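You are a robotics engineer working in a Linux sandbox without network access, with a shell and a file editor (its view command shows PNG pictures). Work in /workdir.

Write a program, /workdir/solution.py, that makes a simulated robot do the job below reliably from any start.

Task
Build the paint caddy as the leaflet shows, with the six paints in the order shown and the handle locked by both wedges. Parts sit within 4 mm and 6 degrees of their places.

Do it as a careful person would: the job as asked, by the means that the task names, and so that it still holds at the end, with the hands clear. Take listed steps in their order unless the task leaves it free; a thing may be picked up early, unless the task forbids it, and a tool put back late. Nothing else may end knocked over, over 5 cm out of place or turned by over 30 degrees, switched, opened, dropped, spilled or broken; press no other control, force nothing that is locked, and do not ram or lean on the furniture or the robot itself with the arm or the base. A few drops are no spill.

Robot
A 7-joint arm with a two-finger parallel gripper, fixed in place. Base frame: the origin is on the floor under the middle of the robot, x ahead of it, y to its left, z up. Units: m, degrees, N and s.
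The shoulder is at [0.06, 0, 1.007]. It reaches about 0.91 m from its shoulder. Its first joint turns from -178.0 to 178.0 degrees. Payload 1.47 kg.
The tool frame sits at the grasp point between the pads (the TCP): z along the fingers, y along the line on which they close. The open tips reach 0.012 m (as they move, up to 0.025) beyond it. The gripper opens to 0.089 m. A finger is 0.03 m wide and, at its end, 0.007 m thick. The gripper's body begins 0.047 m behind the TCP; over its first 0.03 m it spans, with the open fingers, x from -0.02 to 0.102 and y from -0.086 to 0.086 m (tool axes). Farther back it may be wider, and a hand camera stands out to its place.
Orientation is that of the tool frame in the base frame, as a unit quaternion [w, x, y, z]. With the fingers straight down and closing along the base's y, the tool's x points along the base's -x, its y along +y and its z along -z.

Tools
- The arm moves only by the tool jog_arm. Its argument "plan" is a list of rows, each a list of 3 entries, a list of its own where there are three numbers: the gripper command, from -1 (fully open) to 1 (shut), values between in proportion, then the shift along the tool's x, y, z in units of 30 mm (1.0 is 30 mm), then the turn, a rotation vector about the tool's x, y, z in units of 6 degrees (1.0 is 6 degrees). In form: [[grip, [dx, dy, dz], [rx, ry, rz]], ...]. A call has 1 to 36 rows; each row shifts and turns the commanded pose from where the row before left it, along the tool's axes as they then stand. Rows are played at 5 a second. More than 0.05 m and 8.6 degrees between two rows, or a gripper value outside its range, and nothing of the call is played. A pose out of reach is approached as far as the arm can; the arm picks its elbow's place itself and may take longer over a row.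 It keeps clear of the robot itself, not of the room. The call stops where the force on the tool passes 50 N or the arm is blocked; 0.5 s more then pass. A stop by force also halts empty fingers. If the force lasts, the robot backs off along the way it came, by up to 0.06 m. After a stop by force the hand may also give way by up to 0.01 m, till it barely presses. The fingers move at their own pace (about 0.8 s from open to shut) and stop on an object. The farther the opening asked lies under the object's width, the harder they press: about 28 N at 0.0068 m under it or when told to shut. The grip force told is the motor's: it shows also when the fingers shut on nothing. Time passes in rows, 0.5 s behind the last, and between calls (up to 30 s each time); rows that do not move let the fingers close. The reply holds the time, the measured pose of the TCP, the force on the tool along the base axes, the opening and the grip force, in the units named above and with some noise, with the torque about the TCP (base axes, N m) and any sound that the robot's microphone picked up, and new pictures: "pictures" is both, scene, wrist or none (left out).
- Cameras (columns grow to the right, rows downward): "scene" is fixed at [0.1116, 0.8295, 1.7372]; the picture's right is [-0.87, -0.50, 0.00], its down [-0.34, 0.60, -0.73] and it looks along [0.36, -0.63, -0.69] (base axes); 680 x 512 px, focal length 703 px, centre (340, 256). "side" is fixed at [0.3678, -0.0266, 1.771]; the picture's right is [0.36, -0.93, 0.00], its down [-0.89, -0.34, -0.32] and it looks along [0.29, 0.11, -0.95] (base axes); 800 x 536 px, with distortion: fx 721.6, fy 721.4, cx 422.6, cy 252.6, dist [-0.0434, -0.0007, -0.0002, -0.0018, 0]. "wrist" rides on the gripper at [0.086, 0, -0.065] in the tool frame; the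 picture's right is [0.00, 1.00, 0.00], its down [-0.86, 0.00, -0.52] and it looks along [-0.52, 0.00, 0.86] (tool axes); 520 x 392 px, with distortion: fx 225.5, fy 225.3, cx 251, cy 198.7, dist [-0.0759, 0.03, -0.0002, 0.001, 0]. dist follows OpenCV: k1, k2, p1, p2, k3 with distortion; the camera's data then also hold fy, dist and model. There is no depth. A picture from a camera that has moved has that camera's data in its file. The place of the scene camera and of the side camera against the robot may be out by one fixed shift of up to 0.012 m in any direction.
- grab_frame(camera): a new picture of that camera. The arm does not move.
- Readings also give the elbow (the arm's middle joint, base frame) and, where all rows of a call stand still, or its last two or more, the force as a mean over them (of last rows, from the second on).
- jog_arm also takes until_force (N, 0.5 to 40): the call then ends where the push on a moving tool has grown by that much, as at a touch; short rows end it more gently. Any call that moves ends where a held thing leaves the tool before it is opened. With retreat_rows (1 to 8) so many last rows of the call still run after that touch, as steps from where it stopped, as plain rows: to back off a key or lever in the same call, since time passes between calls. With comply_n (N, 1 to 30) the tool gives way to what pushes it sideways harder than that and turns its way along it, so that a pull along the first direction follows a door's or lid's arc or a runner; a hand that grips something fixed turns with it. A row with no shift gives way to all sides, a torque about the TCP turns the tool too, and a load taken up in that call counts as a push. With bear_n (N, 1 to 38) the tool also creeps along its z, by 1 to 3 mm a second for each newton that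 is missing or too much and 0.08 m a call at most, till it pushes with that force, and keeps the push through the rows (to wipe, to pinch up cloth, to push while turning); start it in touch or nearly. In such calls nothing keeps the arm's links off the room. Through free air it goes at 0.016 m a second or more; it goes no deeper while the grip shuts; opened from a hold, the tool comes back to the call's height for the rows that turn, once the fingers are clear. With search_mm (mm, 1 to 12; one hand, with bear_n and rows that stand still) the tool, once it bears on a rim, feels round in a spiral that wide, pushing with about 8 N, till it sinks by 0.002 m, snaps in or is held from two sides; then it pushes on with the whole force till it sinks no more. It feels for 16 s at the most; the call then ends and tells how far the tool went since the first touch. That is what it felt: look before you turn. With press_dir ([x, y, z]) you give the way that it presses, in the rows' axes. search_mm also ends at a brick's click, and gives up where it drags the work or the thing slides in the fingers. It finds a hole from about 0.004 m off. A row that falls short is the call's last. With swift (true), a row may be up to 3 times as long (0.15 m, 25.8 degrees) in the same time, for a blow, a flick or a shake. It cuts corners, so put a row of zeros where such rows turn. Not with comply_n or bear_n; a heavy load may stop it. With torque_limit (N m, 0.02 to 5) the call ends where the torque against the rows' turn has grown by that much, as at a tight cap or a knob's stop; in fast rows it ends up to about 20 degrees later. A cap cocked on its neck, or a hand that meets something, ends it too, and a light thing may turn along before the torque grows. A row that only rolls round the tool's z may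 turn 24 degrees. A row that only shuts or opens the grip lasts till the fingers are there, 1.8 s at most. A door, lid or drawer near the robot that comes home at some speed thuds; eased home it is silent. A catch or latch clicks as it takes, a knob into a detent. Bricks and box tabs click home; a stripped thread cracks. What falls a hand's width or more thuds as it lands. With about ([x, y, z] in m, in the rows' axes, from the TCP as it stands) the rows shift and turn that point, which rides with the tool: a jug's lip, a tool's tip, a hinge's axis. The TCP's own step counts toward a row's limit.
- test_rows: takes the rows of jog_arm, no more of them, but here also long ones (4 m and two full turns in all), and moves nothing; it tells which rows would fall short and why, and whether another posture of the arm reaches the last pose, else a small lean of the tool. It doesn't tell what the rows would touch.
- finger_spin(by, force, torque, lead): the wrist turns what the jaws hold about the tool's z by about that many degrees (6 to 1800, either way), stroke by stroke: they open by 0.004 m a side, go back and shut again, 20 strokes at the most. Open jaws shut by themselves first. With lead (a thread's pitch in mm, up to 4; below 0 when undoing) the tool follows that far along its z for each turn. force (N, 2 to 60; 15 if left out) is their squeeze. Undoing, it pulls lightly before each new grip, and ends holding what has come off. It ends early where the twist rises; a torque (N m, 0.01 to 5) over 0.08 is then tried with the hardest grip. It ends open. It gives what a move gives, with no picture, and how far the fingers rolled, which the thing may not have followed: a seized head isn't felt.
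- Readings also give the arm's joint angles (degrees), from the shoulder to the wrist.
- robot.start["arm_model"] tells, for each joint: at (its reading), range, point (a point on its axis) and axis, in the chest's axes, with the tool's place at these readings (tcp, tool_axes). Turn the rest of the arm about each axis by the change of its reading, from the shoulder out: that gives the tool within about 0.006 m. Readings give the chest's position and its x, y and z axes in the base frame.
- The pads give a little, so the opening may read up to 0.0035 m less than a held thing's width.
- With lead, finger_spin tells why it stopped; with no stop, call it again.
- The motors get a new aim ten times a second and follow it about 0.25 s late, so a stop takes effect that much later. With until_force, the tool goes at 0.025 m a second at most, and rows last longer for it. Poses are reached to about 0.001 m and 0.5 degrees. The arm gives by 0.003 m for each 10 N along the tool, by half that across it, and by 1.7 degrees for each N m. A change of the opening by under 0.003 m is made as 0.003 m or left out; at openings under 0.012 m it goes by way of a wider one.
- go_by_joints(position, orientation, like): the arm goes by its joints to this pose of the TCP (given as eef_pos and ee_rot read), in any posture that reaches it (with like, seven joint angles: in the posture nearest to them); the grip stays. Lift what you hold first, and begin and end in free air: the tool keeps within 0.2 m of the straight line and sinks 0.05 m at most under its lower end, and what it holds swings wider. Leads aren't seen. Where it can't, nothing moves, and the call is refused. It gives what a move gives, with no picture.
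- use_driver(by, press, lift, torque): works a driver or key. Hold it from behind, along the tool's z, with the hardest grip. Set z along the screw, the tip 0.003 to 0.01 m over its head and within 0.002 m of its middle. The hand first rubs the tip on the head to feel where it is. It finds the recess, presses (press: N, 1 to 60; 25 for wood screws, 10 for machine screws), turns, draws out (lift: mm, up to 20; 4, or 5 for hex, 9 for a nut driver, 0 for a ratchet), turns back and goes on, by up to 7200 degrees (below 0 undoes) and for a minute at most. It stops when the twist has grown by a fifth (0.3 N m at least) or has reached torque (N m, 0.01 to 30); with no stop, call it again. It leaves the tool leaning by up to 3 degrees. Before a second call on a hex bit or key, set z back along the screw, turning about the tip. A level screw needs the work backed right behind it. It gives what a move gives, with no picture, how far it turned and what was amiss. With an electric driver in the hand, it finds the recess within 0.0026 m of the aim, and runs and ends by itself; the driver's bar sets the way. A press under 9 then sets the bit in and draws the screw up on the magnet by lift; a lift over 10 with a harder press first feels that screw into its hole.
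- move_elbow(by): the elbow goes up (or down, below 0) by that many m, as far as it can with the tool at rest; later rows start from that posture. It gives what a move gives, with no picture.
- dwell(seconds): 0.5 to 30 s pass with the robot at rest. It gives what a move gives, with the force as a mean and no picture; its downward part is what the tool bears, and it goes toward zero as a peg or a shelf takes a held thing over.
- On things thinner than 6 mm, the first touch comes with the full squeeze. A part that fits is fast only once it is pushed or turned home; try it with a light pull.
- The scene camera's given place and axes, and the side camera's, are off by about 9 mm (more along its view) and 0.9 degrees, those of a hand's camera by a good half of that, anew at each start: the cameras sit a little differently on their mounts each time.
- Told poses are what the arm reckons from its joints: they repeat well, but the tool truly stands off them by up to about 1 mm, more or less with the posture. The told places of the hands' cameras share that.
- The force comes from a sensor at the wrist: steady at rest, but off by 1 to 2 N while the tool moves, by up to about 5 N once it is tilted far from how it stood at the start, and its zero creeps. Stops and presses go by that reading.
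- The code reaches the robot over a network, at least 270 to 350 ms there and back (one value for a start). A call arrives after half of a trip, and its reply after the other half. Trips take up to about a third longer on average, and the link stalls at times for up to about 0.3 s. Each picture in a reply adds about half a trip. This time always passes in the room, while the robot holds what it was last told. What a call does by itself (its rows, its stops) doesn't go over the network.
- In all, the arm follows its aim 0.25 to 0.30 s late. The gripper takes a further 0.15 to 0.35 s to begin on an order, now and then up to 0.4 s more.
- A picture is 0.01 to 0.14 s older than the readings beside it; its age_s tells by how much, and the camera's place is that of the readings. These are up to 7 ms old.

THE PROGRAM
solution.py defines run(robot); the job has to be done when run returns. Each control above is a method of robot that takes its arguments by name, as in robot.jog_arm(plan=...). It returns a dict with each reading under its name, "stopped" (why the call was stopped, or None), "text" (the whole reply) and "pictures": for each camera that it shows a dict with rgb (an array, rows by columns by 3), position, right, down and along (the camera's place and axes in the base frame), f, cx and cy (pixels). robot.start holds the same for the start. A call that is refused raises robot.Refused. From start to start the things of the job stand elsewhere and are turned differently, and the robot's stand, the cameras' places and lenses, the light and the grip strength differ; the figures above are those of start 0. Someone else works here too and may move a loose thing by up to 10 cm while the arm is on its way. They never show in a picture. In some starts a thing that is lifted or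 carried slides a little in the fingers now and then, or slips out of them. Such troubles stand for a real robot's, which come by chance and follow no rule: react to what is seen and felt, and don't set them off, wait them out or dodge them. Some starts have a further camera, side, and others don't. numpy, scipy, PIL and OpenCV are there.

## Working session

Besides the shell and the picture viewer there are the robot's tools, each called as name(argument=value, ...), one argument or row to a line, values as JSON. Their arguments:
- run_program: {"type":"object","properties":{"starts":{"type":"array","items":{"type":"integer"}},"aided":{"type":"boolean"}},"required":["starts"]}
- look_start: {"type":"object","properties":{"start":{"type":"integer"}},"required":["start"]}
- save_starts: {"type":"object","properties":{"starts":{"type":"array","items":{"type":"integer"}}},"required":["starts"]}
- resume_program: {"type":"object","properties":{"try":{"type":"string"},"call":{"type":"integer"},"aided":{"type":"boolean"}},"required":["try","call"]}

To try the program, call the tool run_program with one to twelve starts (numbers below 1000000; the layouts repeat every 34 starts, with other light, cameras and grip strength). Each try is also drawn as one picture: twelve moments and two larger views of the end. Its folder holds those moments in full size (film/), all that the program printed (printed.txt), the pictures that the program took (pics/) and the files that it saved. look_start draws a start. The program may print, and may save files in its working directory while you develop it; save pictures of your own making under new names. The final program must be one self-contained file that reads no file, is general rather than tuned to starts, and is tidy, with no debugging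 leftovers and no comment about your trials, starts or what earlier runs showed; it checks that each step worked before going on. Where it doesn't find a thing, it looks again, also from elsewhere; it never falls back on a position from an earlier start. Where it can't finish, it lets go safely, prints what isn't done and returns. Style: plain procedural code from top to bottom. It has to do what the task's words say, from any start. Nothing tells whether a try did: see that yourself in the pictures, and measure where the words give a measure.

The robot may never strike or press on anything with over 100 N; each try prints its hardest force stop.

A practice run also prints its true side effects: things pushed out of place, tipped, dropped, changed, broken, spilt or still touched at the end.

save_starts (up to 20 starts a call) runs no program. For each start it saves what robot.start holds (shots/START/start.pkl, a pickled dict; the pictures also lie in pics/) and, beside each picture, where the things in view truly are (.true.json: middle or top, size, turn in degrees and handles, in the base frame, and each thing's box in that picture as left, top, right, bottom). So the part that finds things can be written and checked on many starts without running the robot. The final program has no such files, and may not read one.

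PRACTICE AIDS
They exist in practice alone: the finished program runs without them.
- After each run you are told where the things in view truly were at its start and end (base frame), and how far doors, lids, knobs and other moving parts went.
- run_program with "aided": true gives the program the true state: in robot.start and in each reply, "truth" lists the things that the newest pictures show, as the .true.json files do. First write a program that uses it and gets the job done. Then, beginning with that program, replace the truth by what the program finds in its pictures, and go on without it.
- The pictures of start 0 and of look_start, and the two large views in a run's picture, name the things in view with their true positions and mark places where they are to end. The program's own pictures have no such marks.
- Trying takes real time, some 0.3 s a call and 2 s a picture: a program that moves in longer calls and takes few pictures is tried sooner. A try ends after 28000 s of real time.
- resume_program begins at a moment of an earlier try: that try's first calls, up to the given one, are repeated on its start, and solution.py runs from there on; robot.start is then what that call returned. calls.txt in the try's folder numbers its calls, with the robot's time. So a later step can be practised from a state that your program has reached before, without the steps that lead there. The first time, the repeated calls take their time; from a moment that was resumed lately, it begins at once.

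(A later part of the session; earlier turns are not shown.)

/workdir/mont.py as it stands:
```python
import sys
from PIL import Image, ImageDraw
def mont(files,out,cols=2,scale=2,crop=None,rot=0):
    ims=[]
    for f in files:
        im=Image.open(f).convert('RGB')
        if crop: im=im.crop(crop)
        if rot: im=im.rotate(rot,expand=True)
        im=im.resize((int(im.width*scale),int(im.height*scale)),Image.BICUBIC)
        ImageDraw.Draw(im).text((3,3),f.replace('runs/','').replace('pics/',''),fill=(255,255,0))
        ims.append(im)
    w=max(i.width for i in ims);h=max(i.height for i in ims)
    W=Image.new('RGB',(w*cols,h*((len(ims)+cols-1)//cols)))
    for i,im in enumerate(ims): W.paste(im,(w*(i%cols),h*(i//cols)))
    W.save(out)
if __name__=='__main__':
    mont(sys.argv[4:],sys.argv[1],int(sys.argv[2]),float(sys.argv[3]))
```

```bash
cd /workdir; cut -c1-170 runs/010_start4/printed.txt | sed 's/\.0,/,/g; s/\.0\]/]/g' | head -42;  python3 -c "
from mont import *; import glob
f=sorted(glob.glob('runs/010_start4/pics/*wrist.png'))[1:]; g=sorted(glob.glob('runs/010_start4/pics/*scene.png'))[1:]
mont(f[-7:-5]+f[-4:]+g,'pics/a.png',4,0.95,crop=(0,0,520,392))"
```

```text
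goto err [ 0.4  0.1 -0.6] 0.2 5.5 [-6.3, 10.9, 5.5, 90.2, -1, 79.1, -90.8] [ -1.  11.   0.  90.  -0.  79. -91.] 0.0
down [ -0.2 -24.   63. ] 0.0081 [0.1, -0.1, -0.1] [0.02, 0.02, 0] 
cam side [ -0.4 -21.6  63. ] 0.0081 [0.9, -1.5, 0.1] [0.13, 0.09, -0.08] STOP
[([-0, 0, 87], -90, 0)]
box side [  0.2 -34.5  63.9] 0.0081 [-0.9, 1.5, 0] [-0.11, -0.06, -0.05] STOP
[([-0, -3, 87], -90, 0)]
floor [  0.3 -24.8  34.5] 0.0081 [-0.4, 0.1, 0.4] [-0.01, 0, 0] STOP
at 4 [-45.9 223.8  54.5] 0.02 [0.1, -0.4, 0.1] [0.04, 0.01, 0.01] 
shut [-47.5 224.   54.2] 0.0059 [-3.1, -0.4, 1.1] [0.02, 0.09, -0.09] 
[([-45, 254, 25], -90, 2), ([10, 254, 25], -90, 0)] [([65, 254, 25], -90, 0)]
 lift [-47.1 223.7  56. ] 0.0059 [-3.6, -0.2, -1.5] [0.07, 0.17, -0.1] 
[([-45, 254, 27], -90, 2), ([10, 254, 25], -90, 0)] [([65, 254, 25], -90, 0)]
 lift [-47.2 224.1  58.6] 0.0059 [-3.6, -0.7, -1.4] [0.04, 0.16, -0.09] 
[([-45, 254, 30], -90, 2), ([10, 254, 25], -90, 0)] [([65, 254, 25], -90, 0)]
 lift [-47.3 223.8  61.6] 0.0059 [-3.9, -0.3, -1.8] [0.09, 0.18, -0.08] 
[([-45, 254, 33], -90, 2), ([10, 254, 25], -90, 0)] [([65, 254, 25], -90, 0)]
 lift [-44.9 223.3  68.3] 0.0059 [0, -0.2, -0.3] [0.02, 0, 0] 
[([-43, 253, 39], -90, 3), ([10, 254, 25], -90, 0)] [([65, 254, 25], -90, 0)]
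set [-98.7 223.5  54.1] 0.0059 [-0.2, -0.3, 0.7] [-0.01, -0.01, 0] STOP
[([-99, 254, 25], -90, 0), ([10, 254, 25], -90, 0)] [([65, 254, 25], -90, 0)]
at 7 [  6.7 222.   55.4] 0.02 [0, -0.5, 0] [0.06, 0, 0] 
shut [  4.7 222.5  55. ] 0.0059 [-3.8, -1.3, 2.2] [0.07, 0.22, 0.1] 
[([-99, 254, 25], -90, 0), ([9, 254, 25], -90, 6)] [([65, 254, 25], -90, 0)]
 lift [  4.7 222.5  56.3] 0.0059 [-2.6, -0.8, -0.9] [0.03, 0.15, 0.16] 
[([-99, 254, 25], -90, 0), ([9, 255, 27], -90, 6)] [([65, 254, 25], -90, 0)]
 lift [  4.8 222.8  59.9] 0.0059 [-3.5, -0.2, -1.6] [0.13, 0.18, -0.11] 
[([-99, 254, 25], -90, 0), ([9, 254, 30], -90, 6)] [([65, 254, 25], -90, 0)]
 lift [  4.8 222.6  62.9] 0.0059 [-3.8, -0.7, -1.3] [0.09, 0.23, -0.12] 
[([-99, 254, 25], -90, 0), ([9, 255, 33], -90, 6)] [([65, 254, 25], -90, 0)]
 lift [  7.  221.7  69.2] 0.0059 [0, -0.3, -0.4] [0.04, 0, 0.01] 
[([-99, 254, 25], -90, 0), ([11, 254, 40], -90, 6)] [([65, 254, 25], -90, 0)]
set [-19.2 221.3  55.3] 0.0059 [0.1, -0.6, 0.8] [0.03, 0.01, 0.01] STOP
[([-99, 254, 25], -90, 0), ([-18, 253, 25], -90, 0)] [([65, 254, 25], -90, 0)]
at 10 [ 62.1 223.7  54.2] 0.02 [0.1, -0.4, 0] [0.06, 0.01, 0.02] 
shut [ 58.3 224.5  53.7] 0.0059 [-7, -1.6, 2.7] [0.07, 0.41, -0.27] 
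[([-98, 254, 25], -90, 0), ([-18, 254, 25], -90, 0)] [([63, 255, 25], -90, 8)]
 lift [ 58.5 224.5  54. ] 0.0059 [-4, 0.2, -1.1] [0.14, 0.23, 0.04] 
[([-98, 254, 25], -90, 0), ([-18, 254, 25], -90, 0)] [([63, 255, 26], -90, 8)]
 lift [ 58.3 224.3  56.5] 0.0059 [-4.3, -0.5, -2.1] [0.12, 0.27, -0.14] 
[([-98, 254, 25], -90, 0), ([-18, 254, 25], -90, 0)] [([63, 254, 28], -90, 8)]
 lift [ 58.2 224.5  59.5] 0.0059 [-4.4, -0.2, -1.9] [0.08, 0.26, -0.15] 
[([-98, 254, 25], -90, 0), ([-18, 254, 25], -90, 0)] [([63, 254, 31], -90, 8)]
```

View /workdir/pics/a.png

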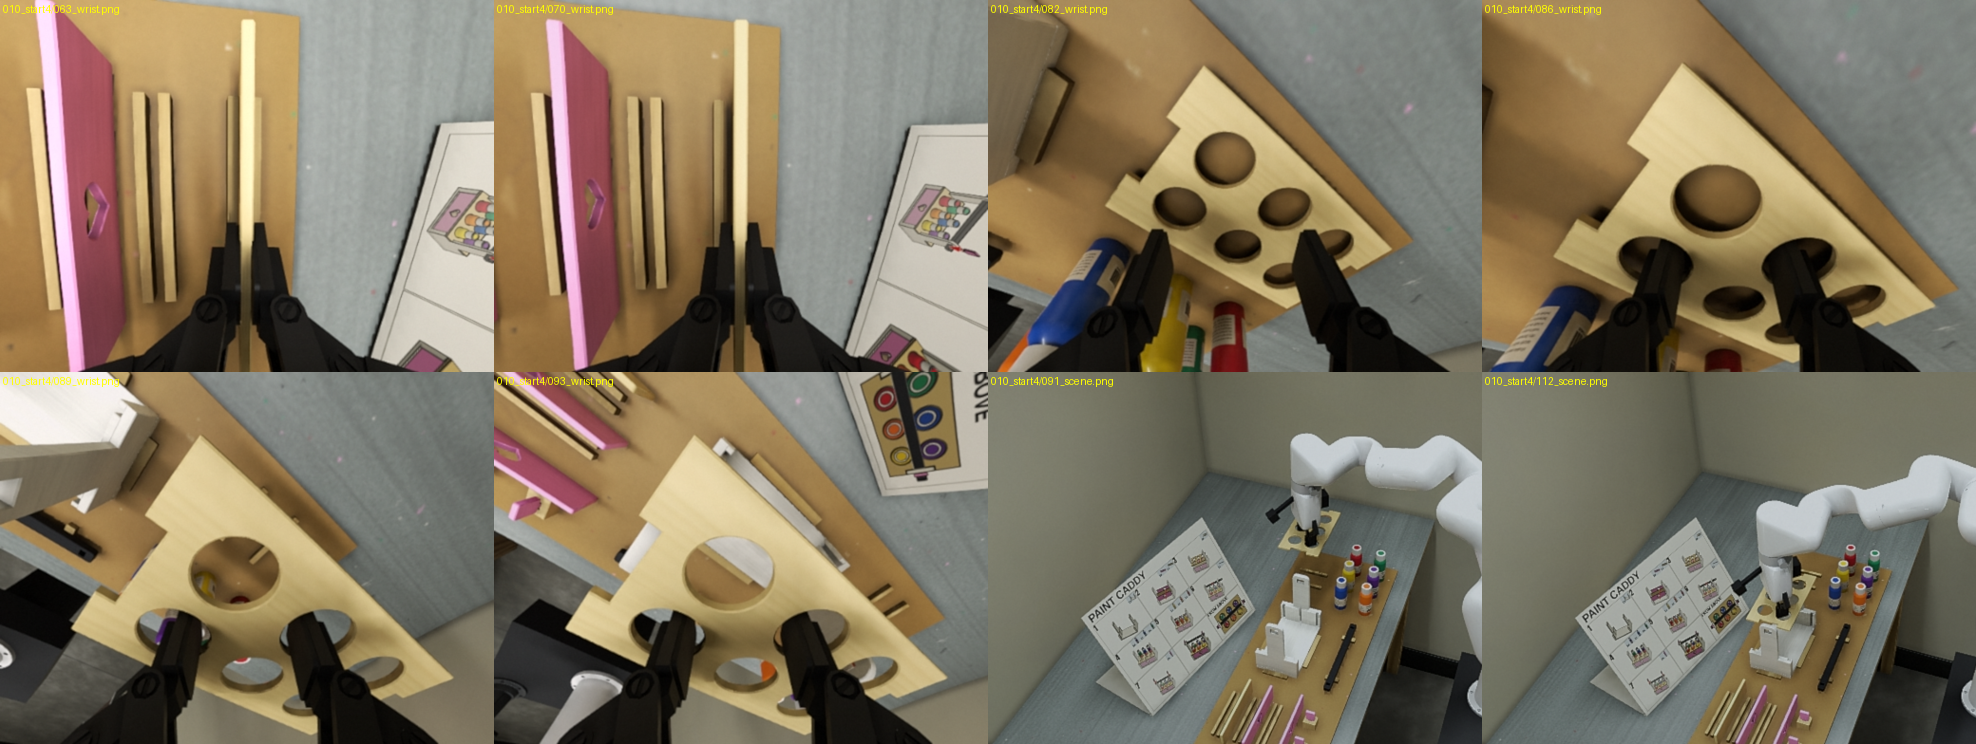

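```bash
cd /workdir && ls -la && cat lib0.py && cat meas.py && cat cal2.py && cat tr.py
```

```text
total 88
drwxr-xr-x  6 agent agent 4096 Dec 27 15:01 .
drwxr-xr-x 22 root  root  4096 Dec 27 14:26 ..
-rw-r--r--  1 agent agent 2803 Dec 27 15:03 body.py
-rw-r--r--  1 agent agent 1462 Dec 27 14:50 cal1.py
-rw-r--r--  1 agent agent 4882 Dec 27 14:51 cal2.py
-rw-r--r--  1 agent agent  754 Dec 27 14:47 kin.py
-rw-r--r--  1 agent agent  918 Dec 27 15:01 leaf.py
-rw-r--r--  1 agent agent 3563 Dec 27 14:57 lib0.py
-rw-r--r--  1 agent agent 4262 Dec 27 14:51 meas.py
-rw-r--r--  1 agent agent  749 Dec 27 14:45 mont.py
drwxr-xr-x  2 agent agent 4096 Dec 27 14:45 pics
-rw-r--r--  1 agent agent  615 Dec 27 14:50 r1.py
-rw-r--r--  1 agent agent  448 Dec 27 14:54 r2.py
-rw-r--r--  1 agent agent  579 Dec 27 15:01 r3.py
drwxr-xr-x 10 agent agent 4096 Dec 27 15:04 runs
drwxr-xr-x 42 agent agent 4096 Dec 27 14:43 shots
-rw-r--r--  1 agent agent 6366 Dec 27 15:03 solution.py
drwxr-xr-x  3 agent agent 4096 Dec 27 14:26 start0
-rw-r--r--  1 agent agent  352 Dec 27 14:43 tr.py
import numpy as np, pickle
from scipy.spatial.transform import Rotation as Rot
S={}
def quat2R(q): return Rot.from_quat([q[1],q[2],q[3],q[0]]).as_matrix()
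def R2quat(R):
    x,y,z,w=Rot.from_matrix(R).as_quat(); return [w,x,y,z]
DOWN=np.diag([-1.,1.,-1.])
def Rz(a): return Rot.from_euler('z',a,degrees=True).as_matrix()
def Ry(a): return Rot.from_euler('y',a,degrees=True).as_matrix()
def Rx(a): return Rot.from_euler('x',a,degrees=True).as_matrix()
def note(r):
    S['r']=r; S['p']=np.array(r['eef_pos']); S['R']=quat2R(r['ee_rot']); return r
def rows_to(p0,R0,p1,R1,grip,step=0.04,turn=8.0):
    rv=Rot.from_matrix(R0.T@R1).as_rotvec()
    n=int(max(1,np.ceil(np.linalg.norm(p1-p0)/step),np.ceil(np.degrees(np.linalg.norm(rv))/turn)))
    rows=[];R=R0
    for i in range(n):
        rows.append([float(grip),(R.T@(p1-p0)/n/0.03).tolist(),(np.degrees(rv)/n/6).tolist()])
        R=R@Rot.from_rotvec(rv/n).as_matrix()
    return rows
def move(robot,p,R,grip=None,step=0.04,**kw):
    if grip is None: grip=S['g']
    S['g']=grip
    rows=rows_to(S['p'],S['R'],np.array(p,float),R,grip,step)
    while rows:
        r=note(robot.jog_arm(plan=rows[:36],**kw)); rows=rows[36:]
        if r['stopped']: print('stopped',r['stopped']); break
    print('move err mm',np.round(1000*(S['p']-p),1),'deg',round(np.degrees(Rot.from_matrix(R.T@S['R']).magnitude()),2),r['time'],r['joint angles'])
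    return r
CAM=np.array([0.086,0,-0.065])
def campose(c,yaw,pitch):
    # camera at c; pitch: angle of the optical axis from straight down toward yaw direction
    R=Rz(yaw)@Ry(-(pitch-31.1))@DOWN
    return np.array(c)-R@CAM,R
def fk(q):
    m=S['m'];R=np.eye(3);t=np.array([0,0,1.007]);pts=[];ax=[]
    for i in range(7):
        a=np.array(m['axis'][i]);a/=np.linalg.norm(a);p=np.array(m['point'][i])
        pts.append(R@p+t);ax.append(R@a)
        Ri=Rot.from_rotvec(a*np.radians(q[i]-m['at'][i])).as_matrix()
        t=R@(p-Ri@p)+t;R=R@Ri
    return R@m['tcp']+t,R@np.array(m['tool_axes']).T,np.array(pts),np.array(ax)
def ik(p,R):
    az=np.degrees(np.arctan2(p[1],p[0]-0.06)); yaw=np.degrees(np.arctan2(R[1,0],R[0,0]))
    q=np.array([az,20,0,90,0,70,(az-yaw+180)%360-180.])
    for it in range(60):
        a,A,pts,ax=fk(q)
        e=np.r_[p-a,0.3*Rot.from_matrix(R@A.T).as_rotvec()]
        J=np.r_[np.cross(ax,a-pts).T,0.3*ax.T]; J[:,2]=0
        d=J.T@np.linalg.solve(J@J.T+1e-4*np.eye(6),e)
        q+=np.clip(np.degrees(d),-15,15); q[3]=max(q[3],25)
    return q,np.linalg.norm(e)
def goto(robot,p,R):
    q,e=ik(np.array(p),R)
    try: r=note(robot.go_by_joints(position=list(map(float,p)),orientation=R2quat(R),like=q.tolist()))
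    except robot.Refused as x: print('refused',x,q,e); return None
    print('goto err',np.round(1000*(S['p']-p),1),round(np.degrees(Rot.from_matrix(R.T@S['R']).magnitude()),2),r['time'],r['joint angles'],np.round(q),round(e,4))
    return r
C={}
def path(robot,way,grip=None,step=0.04,**kw):
    if grip is not None: S['g']=grip
    rows=[]
    for p,R in way:
        rows+=rows_to(C['p'],C['R'],np.array(p,float),R,S['g'],step); C['p'],C['R']=np.array(p,float),R
    while rows:
        r=note(robot.jog_arm(plan=rows[:36],**kw)); rows=rows[36:]
        if r['stopped']:
            C['p'],C['R']=S['p'],S['R']; break
    return r
def grip(robot,g):
    S['g']=g; return note(robot.jog_arm(plan=[[g,[0,0,0],[0,0,0]]]))
def tru(name,O):
    return [(np.round(1000*(np.array(t['centre'])-O)).tolist(),t['yaw'],t['tilt']) for t in S['r']['truth'] if name in t['name']]
np.set_printoptions(precision=2,suppress=True,linewidth=150)
import numpy as np, json, glob, cv2
from scipy.spatial.transform import Rotation as Rot
from scipy.optimize import least_squares
np.set_printoptions(precision=2,suppress=True,linewidth=160)
def load(f):
    j=json.load(open(f.replace('.png','.json'))); im=cv2.imread(f)[:,:,::-1]
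    R=np.array([j['right'],j['down'],j['along']]).T; u,_,vt=np.linalg.svd(R)
    return dict(name=f[-13:-10],rgb=im,img=cv2.GaussianBlur(im.astype(np.float32),(0,0),0.6),R=u@vt,c=1000*np.array(j['position']),f=np.array([j['f'],j.get('fy',j['f'])]),pp=np.array([j['cx'],j['cy']])-0.5,d=np.array(j.get('dist',[0]*5)))
def cam(v,k):
    return v['c']+v['R']@k[:3], v['R']@Rot.from_rotvec(np.radians(k[3:6])).as_matrix()
def proj(v,k,P):
    c,R=cam(v,k); q=(P-c)@R; z=np.maximum(q[:,2],1); x=q[:,0]/z;y=q[:,1]/z; r=np.minimum(x*x+y*y,3); d=v['d']
    g=1+(d[0]+k[9]/100)*r+d[1]*r*r
    return np.c_[x*g+2*d[2]*x*y+d[3]*(r+2*x*x),y*g+d[2]*(r+2*y*y)+2*d[3]*x*y]*v['f']*(1+k[6]/100)+v['pp']+k[7:9]
def samp(img,uv):
    s=uv.shape[:-1]; uv=uv.reshape(-1,2).astype(np.float32)
    from scipy.ndimage import map_coordinates
    return np.stack([map_coordinates(img[:,:,i],[uv[:,1],uv[:,0]],order=1,mode='nearest') for i in range(3)],-1).reshape(*s,3)
def boxedges(lo,hi,step=6,which='tvb'):
    lo=np.array(lo,float);hi=np.array(hi,float);P=[];T=[]
    for a in range(3):
        b,c=[i for i in range(3) if i!=a]
        n=max(1,int((hi[a]-lo[a])/step))
        for u in (lo[b],hi[b]):
            for w in (lo[c],hi[c]):
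                kind='v' if a==2 else ('t' if w==hi[2] else 'b')
                if kind not in which: continue
                p=np.zeros((n,3));p[:,a]=lo[a]+(np.arange(n)+.5)/n*(hi[a]-lo[a]);p[:,b]=u;p[:,c]=w
                P.append(p);T.append(np.tile(np.eye(3)[a],(n,1)))
    return np.concatenate(P),np.concatenate(T)
def hidden(c,P,boxes):
    D=c-P; D=D/np.linalg.norm(D,axis=1)[:,None]; D[np.abs(D)<1e-9]=1e-9; h=np.zeros(len(P),bool)
    for lo,hi in boxes:
        t1=(np.array(lo)+.05-P)/D;t2=(np.array(hi)-.05-P)/D
        tn=np.minimum(t1,t2).max(1);tf=np.maximum(t1,t2).min(1)
        h|=(tf>np.maximum(tn,0))
    return h
def search(v,k,P,T,rad):
    uv=proj(v,k,P);t=proj(v,k,P+T)-uv;L=np.linalg.norm(t,axis=1);t/=L[:,None]+1e-9;n=np.c_[-t[:,1],t[:,0]]
    s=np.arange(-rad-1,rad+1.01,0.5)
    pr=sum(samp(v['img'],uv[:,None]+s[None,:,None]*n[:,None]+o*t[:,None]) for o in(-1,0,1))/3
    g=np.linalg.norm(pr[:,2:]-pr[:,:-2],axis=2); s=s[1:-1]
    pk=(g[:,1:-1]>=g[:,:-2])&(g[:,1:-1]>g[:,2:])
    sc=pk*g[:,1:-1]*np.exp(-(s[1:-1]/rad)**2)
    i=sc.argmax(1)+1;r=np.arange(len(P));a,b,c=g[r,i-1],g[r,i],g[r,i+1]
    off=s[i]+0.25*(a-c)/np.minimum(a-2*b+c,-1e-6)
    ok=(sc.max(1)>8)&(L>0.2)
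    return uv+off[:,None]*n,n,ok
def inview(v,k,P):
    uv=proj(v,k,P);c,R=cam(v,k);q=(P-c)@R
    ok=(q[:,2]>20)&(uv[:,0]>6)&(uv[:,0]<514)&(uv[:,1]>6)&(uv[:,1]<365)&(np.hypot(q[:,0],q[:,1])<1.7*q[:,2])
    ok&=~((uv[:,1]>232)&(np.abs(uv[:,0]-v['pp'][0])>72))
    return ok
def rect(v,k,o,a,b,ra,rb,res=0.2):
    A,B=np.meshgrid(np.arange(ra[0],ra[1],res),np.arange(rb[0],rb[1],res))
    P=np.array(o)+A.reshape(-1,1)*np.array(a)+B.reshape(-1,1)*np.array(b)
    uv=proj(v,k,P).reshape(*A.shape,2).astype(np.float32)
    im=cv2.remap(np.ascontiguousarray(v['rgb']),uv[...,0],uv[...,1],cv2.INTER_CUBIC)
    im=cv2.copyMakeBorder(im,18,4,30,4,cv2.BORDER_CONSTANT,value=(0,0,0))
    for x in range(int(np.ceil(ra[0]/5))*5,int(ra[1]),5):
        px=30+int(round((x-ra[0])/res)); cv2.line(im,(px,12),(px,18),(255,255,0))
        if x%10==0: cv2.putText(im,str(x),(px-10,10),0,0.35,(255,255,0))
        for y in range(int(np.ceil(rb[0]/5))*5,int(rb[1]),5):
            py=18+int(round((y-rb[0])/res)); im[py,px-1:px+2]=(0,0,255); im[py-1:py+2,px]=(0,0,255)
    for y in range(int(np.ceil(rb[0]/10))*10,int(rb[1]),10):
        py=18+int(round((y-rb[0])/res)); cv2.putText(im,str(y),(0,py+4),0,0.35,(255,255,0))
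    cv2.putText(im,v['name'],(34,32),0,0.4,(255,0,0))
    return im
def tile(ims,cols,out):
    h=max(i.shape[0] for i in ims);w=max(i.shape[1] for i in ims)
    W=np.zeros((h*((len(ims)+cols-1)//cols),w*cols,3),np.uint8)
    for i,m in enumerate(ims): W[h*(i//cols):h*(i//cols)+m.shape[0],w*(i%cols):w*(i%cols)+m.shape[1]]=m
    cv2.imwrite(out,W[:,:,::-1])
from meas import *
run='runs/006_start4'
V=[load(f) for f in sorted(glob.glob(run+'/pics/*wrist.png'))[1:]]
D=dict(wz=61,wi=80,wo=95,wx=55,g0=44,g1=50.5,gy=86,gc=3.3,fz=9,pi=86,po=95,px=21.5,pz=174,hx=10,h0=151,h1=165,
 dx=33,dy=-255,dz=16,dw=55,dl=95,nw=23,ny=85,hr=18,hpx=24,hpy=52,
 Hx=-140,Hy=0,Hz=22,Hw=9,Hl=114,s0=96,s1=103,sw=5,
 pt=3,pl=85.5,ph=51,py=255,p0=-45,p1=10,p2=65,
 Wx=-135,Wy0=215,Wy1=290,Wz=56,Ww=11,Wt=3,kz=26,kx=15,ky=11,
 cz=99.5,cr=13,ci=9,bx=-45,bw=150,bl=380,by=0,rz=10,ri=3.5,ro=9.5,rl=60)
def seg(a,b,n):
    a=np.array(a,float);b=np.array(b,float);t=(np.arange(n)+.5)/n
    return a+t[:,None]*(b-a),np.tile((b-a)/np.linalg.norm(b-a),(n,1))
def circ(c,r,n=20):
    a=np.arange(n)*2*np.pi/n
    return np.array(c)+r*np.c_[np.cos(a),np.sin(a),0*a],np.c_[-np.sin(a),np.cos(a),0*a]
def model(d):
    globals().update(d);E=[];B=[]
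    for s in(-1,1):
        for t in(-1,1):
            E+=[seg((t*25,s*wo,wz),(t*(wx-2),s*wo,wz),6),seg((t*25,s*wi,wz),(t*(g0-2),s*wi,wz),4),seg((t*wx,s*(wi+2),wz),(t*wx,s*(wo-2),wz),4),
                seg((t*g0,s*(wi+1.5),wz),(t*g0,s*(gy-1.5),wz),2),seg((t*g1,s*(wi+1.5),wz),(t*g1,s*(gy-1.5),wz),2),seg((t*(g0+2),s*gy,wz),(t*(g1-2),s*gy,wz),2),
                seg((t*g0,s*wi,15),(t*g0,s*wi,55),6),seg((t*g1,s*wi,15),(t*g1,s*wi,55),6),seg((t*gc,s*wi,15),(t*gc,s*wi,55),6),seg((t*6,s*wi,fz),(t*40,s*wi,fz),5),
                seg((t*wx,s*2,fz),(t*wx,s*75,fz),8)]
            for y in(pi,po): E+=[seg((t*px,s*y,125),(t*px,s*y,160),5),seg((t*hx,s*y,h0+2),(t*hx,s*y,h1-2),3)]
            B+=[(np.minimum((t*gc,s*wi,0),(t*g0,s*wo,wz)),np.maximum((t*gc,s*wi,0),(t*g0,s*wo,wz))),(np.minimum((t*g1,s*wi,0),(t*wx,s*wo,wz)),np.maximum((t*g1,s*wi,0),(t*wx,s*wo,wz))),
                (np.minimum((t*hx,s*pi,0),(t*px,s*po,pz)),np.maximum((t*hx,s*pi,0),(t*px,s*po,pz)))]
            E+=[seg((dx+t*(nw+2),dy+s*dl,dz),(dx+t*(dw-2),dy+s*dl,dz),5),seg((dx+t*nw,dy+s*(ny+2),dz),(dx+t*nw,dy+s*(dl-2),dz),3),seg((dx+t*2,dy+s*ny,dz),(dx+t*(nw-2),dy+s*ny,dz),4),seg((dx+t*dw,dy,dz),(dx+t*dw,dy+s*90,dz),10)]
            E+=[seg((Hx+t*Hw,Hy,Hz),(Hx+t*Hw,Hy+s*105,Hz),10),seg((Hx+t*sw,Hy+s*(s0+2),Hz),(Hx+t*sw,Hy+s*(s1-2),Hz),2)]
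        for y in(pi,po): E+=[seg((-8,s*y,z),(8,s*y,z),4) for z in(h0,h1,pz)]
        ys=sorted((s*pi,s*po));B+=[((-px,ys[0],0),(px,ys[1],h0)),((-px,ys[0],h1),(px,ys[1],pz)),((-wx,ys[0],0),(wx,ys[1],wz))]
        E+=[circ((dx+s*hpx,dy+j*hpy,dz),hr) for j in(-1,0,1)]
        E+=[seg((Hx-3,Hy+s*y,Hz),(Hx+3,Hy+s*y,Hz),3) for y in(s0,s1,Hl)]
        for p in(p0,p1,p2):
            E+=[seg((p+s*pt,py-80,ph),(p+s*pt,py+80,ph),14),seg((p-1,py+s*pl,ph),(p+1,py+s*pl,ph),2)]+[seg((p+t*pt,py+s*pl,15),(p+t*pt,py+s*pl,45),4) for t in(-1,1)]
        for w in(Wy0,Wy1):
            E+=[seg((Wx-7,w+s*Wt,Wz),(Wx+7,w+s*Wt,Wz),4),seg((Wx+s*Ww,w-1,Wz),(Wx+s*Ww,w+1,Wz),2),seg((Wx-10,w+s*ky,kz),(Wx+10,w+s*ky,kz),4),seg((Wx+s*kx,w-8,kz),(Wx+s*kx,w+8,kz),4)]
        E+=[seg((bx+s*bw,by-370,0),(bx+s*bw,by+370,0),60),seg((bx-140,by+s*bl,0),(bx+140,by+s*bl,0),25)]
    for x in(-80,-150):
        for y in(-185,-255,-325): E+=[circ((x,y,cz),cr,12),circ((x,y,cz),ci,12)];B+=[((x-14,y-14,0),(x+14,y+14,cz))]
    B+=[((p-pt,py-pl,0),(p+pt,py+pl,ph)) for p in(p0,p1,p2)]+[((Wx-Ww,w-Wt,30),(Wx+Ww,w+Wt,Wz)) for w in(Wy0,Wy1)]
    return np.concatenate([e[0] for e in E]),np.concatenate([e[1] for e in E]),B
kk=np.load(run+'/k.npy');k=np.r_[kk[:6],0,0,0,0];O=kk[10:]
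names=list(D);x0=np.array(list(D.values()),float);x=x0.copy()
for it,rad in enumerate([4,3,3,2,2,1.5,1.5]):
    P,T,B=model(dict(zip(names,x)));M=[]
    dP=np.stack([model(dict(zip(names,x+0.01*e)))[0]-P for e in np.eye(len(x))],-1)/0.01
    JJ=[];rr=[]
    for v in V:
        ok=np.where(inview(v,k,P+O)&~hidden(cam(v,k)[0]-O,P,B))[0]
        q,n,g=search(v,k,P[ok]+O,T[ok],rad);ok=ok[g];q=q[g];n=n[g];p=P[ok]+O
        f=lambda k,p:((proj(v,k,p)-q)*n).sum(1); r=f(k,p)
        Jp=np.stack([f(k,p+0.01*e)-r for e in np.eye(3)],1)/0.01
        Jk=np.stack([f(k+0.01*e,p)-r for e in np.eye(10)[:6]],1)/0.01
        JJ.append(np.c_[Jk,Jp,np.einsum('ij,ijk->ik',Jp,dP[ok])]);rr.append(r)
    J=np.concatenate(JJ);r=np.concatenate(rr);d=np.zeros(J.shape[1])
    for j in range(5):
        w=1/(1+((r+J@d)/(rad/5))**2);H=J.T@(w[:,None]*J)+0.02*np.eye(len(d));d=-np.linalg.solve(H,J.T@(w*r))
    k[:6]+=d[:6];O=O+d[6:9];x+=d[9:]
    print(rad,k[:6],O,np.median(np.abs(r)),len(r))
print(', '.join('%s=%.2f'%(a,b) for a,b in zip(names,x)))
np.save(run+'/k.npy',np.r_[k,O])
ims=[]
P,T,B=model(dict(zip(names,x)))
for v in V:
    if v['name'] not in ('113','014','043','070'): continue
    im=cv2.resize(v['rgb'],None,fx=2,fy=2,interpolation=cv2.INTER_CUBIC)[:620].copy()
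    ok=inview(v,k,P+O)&~hidden(cam(v,k)[0]-O,P,B)
    for u in proj(v,k,P[ok]+O): cv2.circle(im,tuple(np.round((u*2+.5)*16).astype(int)),12,(0,0,255),-1,cv2.LINE_AA,4)
    ims.append(im)
tile(ims,2,'pics/a.png')
import json,pickle,numpy as np
def things(s):
    th={}
    for c in ['scene','side','wrist']:
        try: t=json.load(open(f'shots/{s}/pics/000_{c}.true.json'))['things']
        except: continue
        for x in t: th[(x['name'],tuple(x['centre']))]=x
    return list(th.values())
def start(s): return pickle.load(open(f'shots/{s}/start.pkl','rb'))
```

View /workdir/start0/pics/000_scene.png

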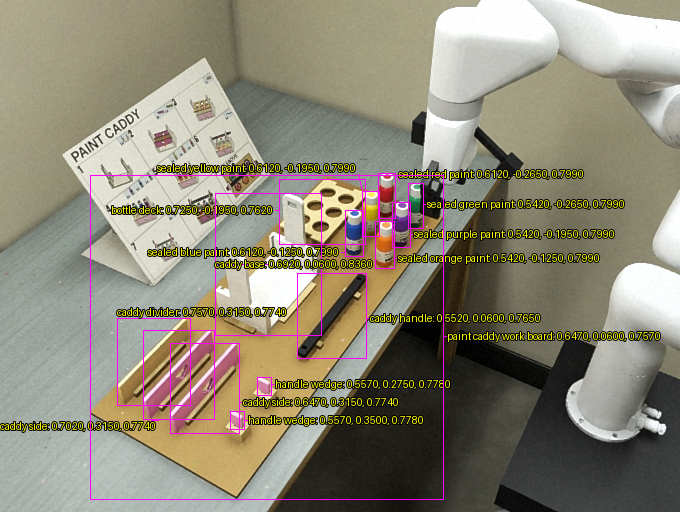

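View /workdir/start0/pics/000_side.png

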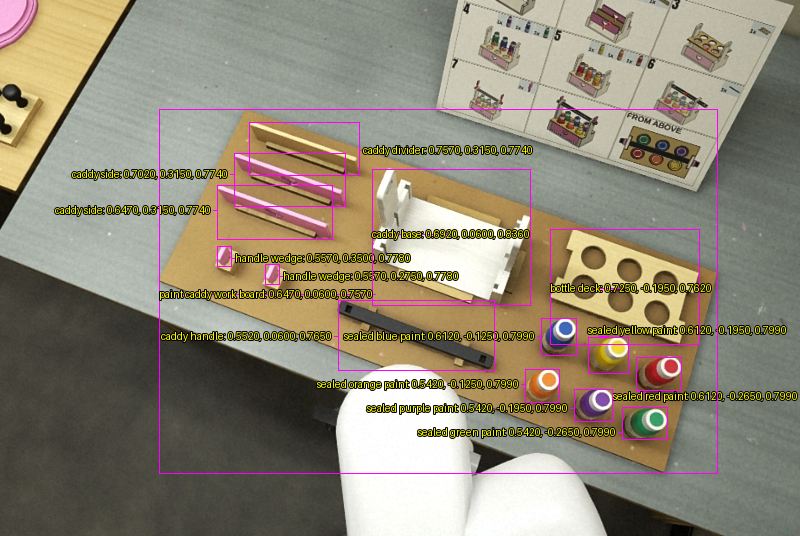

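```bash
cd /workdir && ls runs runs/006_start4 runs/006_start4/pics | head -100; cat body.py; cat kin.py; cat mont.py; python cal2.py 2>&1 | tail -3
```

```text
runs:
003_start3
004_start3
005_start4
006_start4
007_start0
008_start0
009_start4
010_start4

runs/006_start4:
calls.txt
film
film.png
k.npy
pics
printed.txt
solution.py

runs/006_start4/pics:
000_scene.json
000_scene.png
000_side.json
000_side.png
000_wrist.json
000_wrist.png
003_wrist.json
003_wrist.png
007_wrist.json
007_wrist.png
010_wrist.json
010_wrist.png
014_wrist.json
014_wrist.png
018_wrist.json
018_wrist.png
021_wrist.json
021_wrist.png
025_wrist.json
025_wrist.png
029_wrist.json
029_wrist.png
032_wrist.json
032_wrist.png
036_wrist.json
036_wrist.png
040_wrist.json
040_wrist.png
043_wrist.json
043_wrist.png
047_wrist.json
047_wrist.png
050_wrist.json
050_wrist.png
054_wrist.json
054_wrist.png
058_wrist.json
058_wrist.png
062_wrist.json
062_wrist.png
066_wrist.json
066_wrist.png
070_wrist.json
070_wrist.png
073_wrist.json
073_wrist.png
077_wrist.json
077_wrist.png
080_wrist.json
080_wrist.png
084_wrist.json
084_wrist.png
088_wrist.json
088_wrist.png
091_wrist.json
091_wrist.png
095_wrist.json
095_wrist.png
099_wrist.json
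099_wrist.png
102_wrist.json
102_wrist.png
106_wrist.json
106_wrist.png
110_wrist.json
110_wrist.png
113_wrist.json
113_wrist.png
117_wrist.json
117_wrist.png
120_wrist.json
120_wrist.png
def run(robot):
    note(robot.start); S['g']=-1; S['m']=robot.start['arm_model']
    O=np.array([0.5924,0.0108,0.7486]); K=lambda *a:O+np.array(a)/1000
    RB=Rz(-90)@DOWN
    def go(p,R): goto(robot,p,R); C['p'],C['R']=p,R
    def rep(t): r=S['r']; print(t,1000*(S['p']-O),r['finger_gap'],r['ft_force'],r['wrist_torque'],'STOP' if r['stopped'] else '')
    go(K(0,-24,300),RB)
    path(robot,[(K(0,-24,200),RB)],0.85)
    path(robot,[(K(0,-24,64),RB)],step=0.005,until_force=4); rep('down')
    path(robot,[(K(0,-5,64),RB)],step=0.001,until_force=2); rep('cam side'); print(tru('base',O))
    path(robot,[(K(0,-24,64),RB)])
    path(robot,[(K(0,-48,64),RB)],step=0.001,until_force=2); rep('box side'); print(tru('base',O))
    path(robot,[(K(0,-24,64),RB)])
    path(robot,[(K(0,-24,20),RB)],step=0.001,until_force=2); rep('floor')
    path(robot,[(K(0,-24,64),RB),(K(0,-24,260),RB)])
    for x,tilt in ((-45,4),(10,7),(65,10)):
        R=Ry(-tilt)@Rx(25)@RB
        c=K(x,230,38); p=c-0.018*R[:,2]
        path(robot,[(p+[0,0,0.2],R),(p+[0,0,0.05],R)],0.55)
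        path(robot,[(p,R)],step=0.003,until_force=4); rep('at %d'%tilt)
        grip(robot,1); note(robot.dwell(seconds=0.5)); rep('shut'); robot.grab_frame(camera='wrist'); note(robot.dwell(seconds=0.5)); print(tru('side',O),tru('divi',O))
        for h in (3,6,9,14):
            path(robot,[(p+[0,0,h/1000],R)],step=0.001,until_force=25); rep(' lift'); print(tru('side',O),tru('divi',O))
        robot.grab_frame(camera='wrist')
        R2=Rx(25)@RB; c2=K(-100,230,38)+[-(x+45)/1000*0.0,-(x+45)/1000*0,0]
        if x!=-45: c2=K(x-28,230,38)
        p2=c2-0.018*R2[:,2]
        path(robot,[(p+[0,0,0.03],R),(p2+[0,0,0.03],R2),(p2+[0,0,0.004],R2)],step=0.02)
        path(robot,[(p2-[0,0,0.005],R2)],step=0.001,until_force=3); rep('set')
        grip(robot,0.7); path(robot,[(p2+[0,0,0.1],R2)]); robot.grab_frame(camera='wrist'); note(robot.dwell(seconds=0.5)); print(tru('side',O),tru('divi',O))
    path(robot,[(K(0,230,300),RB)])
    R=Rz(41-180)@DOWN
    go(K(33,-228,300),R)
    path(robot,[(K(33,-228,70),R)],-0.49); robot.grab_frame(camera='wrist')
    path(robot,[(K(33,-228,25),R)],step=0.002,until_force=3); rep('deck')
    grip(robot,1); rep('shut'); robot.grab_frame(camera='wrist')
    path(robot,[(K(33,-228,200),R)],step=0.02); note(robot.dwell(seconds=0.5)); rep('up'); print(tru('deck',O)); robot.grab_frame(camera='wrist'); robot.grab_frame(camera='scene')
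    path(robot,[(K(0,27,200),R)],step=0.02); robot.grab_frame(camera='wrist')
    for dy in (0,0.8,-0.8,1.6,-1.6):
        path(robot,[(K(0,27+dy,194),R)]); rep('hover')
        path(robot,[(K(0,27+dy,170),R)],step=0.001,until_force=3); rep(' probe'); print(tru('deck',O),tru('base',O))
        path(robot,[(K(0,27+dy,194),R)])
    robot.grab_frame(camera='scene')
from tr import *
from scipy.spatial.transform import Rotation as Rot
def fk(m,q):
    R=np.eye(3);t=np.zeros(3);pts=[];ax=[]
    for i in range(7):
        a=np.array(m['axis'][i]);a/=np.linalg.norm(a);p=np.array(m['point'][i])
        pts.append(R@p+t);ax.append(R@a)
        Ri=Rot.from_rotvec(a*np.radians(q[i]-m['at'][i])).as_matrix()
        t=R@(p-Ri@p)+t;R=R@Ri
    return R@m['tcp']+t,R@np.array(m['tool_axes']).T,np.array(pts),np.array(ax)
if __name__=='__main__':
    np.set_printoptions(precision=4,suppress=True)
    for s in (0,1,2):
        m=start(s)['arm_model']
        p,R,pts,ax=fk(m,[0]*7)
        print(p,R,pts,ax,sep='\n')
    for j in range(0,60,5):
        p,R,pts,ax=fk(m,[0,0,0,j,0,0,0]); print(j,np.linalg.norm(pts[5]-pts[1]))
import sys
from PIL import Image, ImageDraw
def mont(files,out,cols=2,scale=2,crop=None,rot=0):
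    ims=[]
    for f in files:
        im=Image.open(f).convert('RGB')
        if crop: im=im.crop(crop)
        if rot: im=im.rotate(rot,expand=True)
        im=im.resize((int(im.width*scale),int(im.height*scale)),Image.BICUBIC)
        ImageDraw.Draw(im).text((3,3),f.replace('runs/','').replace('pics/',''),fill=(255,255,0))
        ims.append(im)
    w=max(i.width for i in ims);h=max(i.height for i in ims)
    W=Image.new('RGB',(w*cols,h*((len(ims)+cols-1)//cols)))
    for i,im in enumerate(ims): W.paste(im,(w*(i%cols),h*(i//cols)))
    W.save(out)
if __name__=='__main__':
    mont(sys.argv[4:],sys.argv[1],int(sys.argv[2]),float(sys.argv[3]))
1.5 [-3.56 -1.61  3.18  0.12 -0.03 -0.12] [592.43  10.83 748.86] 0.1762410246601622 11550
1.5 [-3.56 -1.6   3.17  0.12 -0.03 -0.12] [592.43  10.83 748.87] 0.17319178552362735 11534
wz=59.74, wi=80.00, wo=95.01, wx=54.98, g0=43.78, g1=50.22, gy=85.77, gc=3.18, fz=8.55, pi=86.04, po=94.88, px=21.76, pz=173.72, hx=9.26, h0=149.72, h1=163.88, dx=32.91, dy=-254.84, dz=15.50, dw=55.07, dl=95.02, nw=22.53, ny=85.46, hr=17.98, hpx=23.47, hpy=53.93, Hx=-139.97, Hy=0.05, Hz=21.83, Hw=8.68, Hl=113.54, s0=95.64, s1=103.06, sw=4.85, pt=3.03, pl=84.94, ph=49.98, py=254.73, p0=-44.97, p1=10.02, p2=65.05, Wx=-134.95, Wy0=214.81, Wy1=289.74, Wz=55.64, Ww=10.39, Wt=3.02, kz=25.52, kx=15.11, ky=12.08, cz=99.68, cr=12.76, ci=8.66, bx=-45.02, bw=149.70, bl=379.32, by=-0.02, rz=10.00, ri=3.50, ro=9.50, rl=60.00
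```

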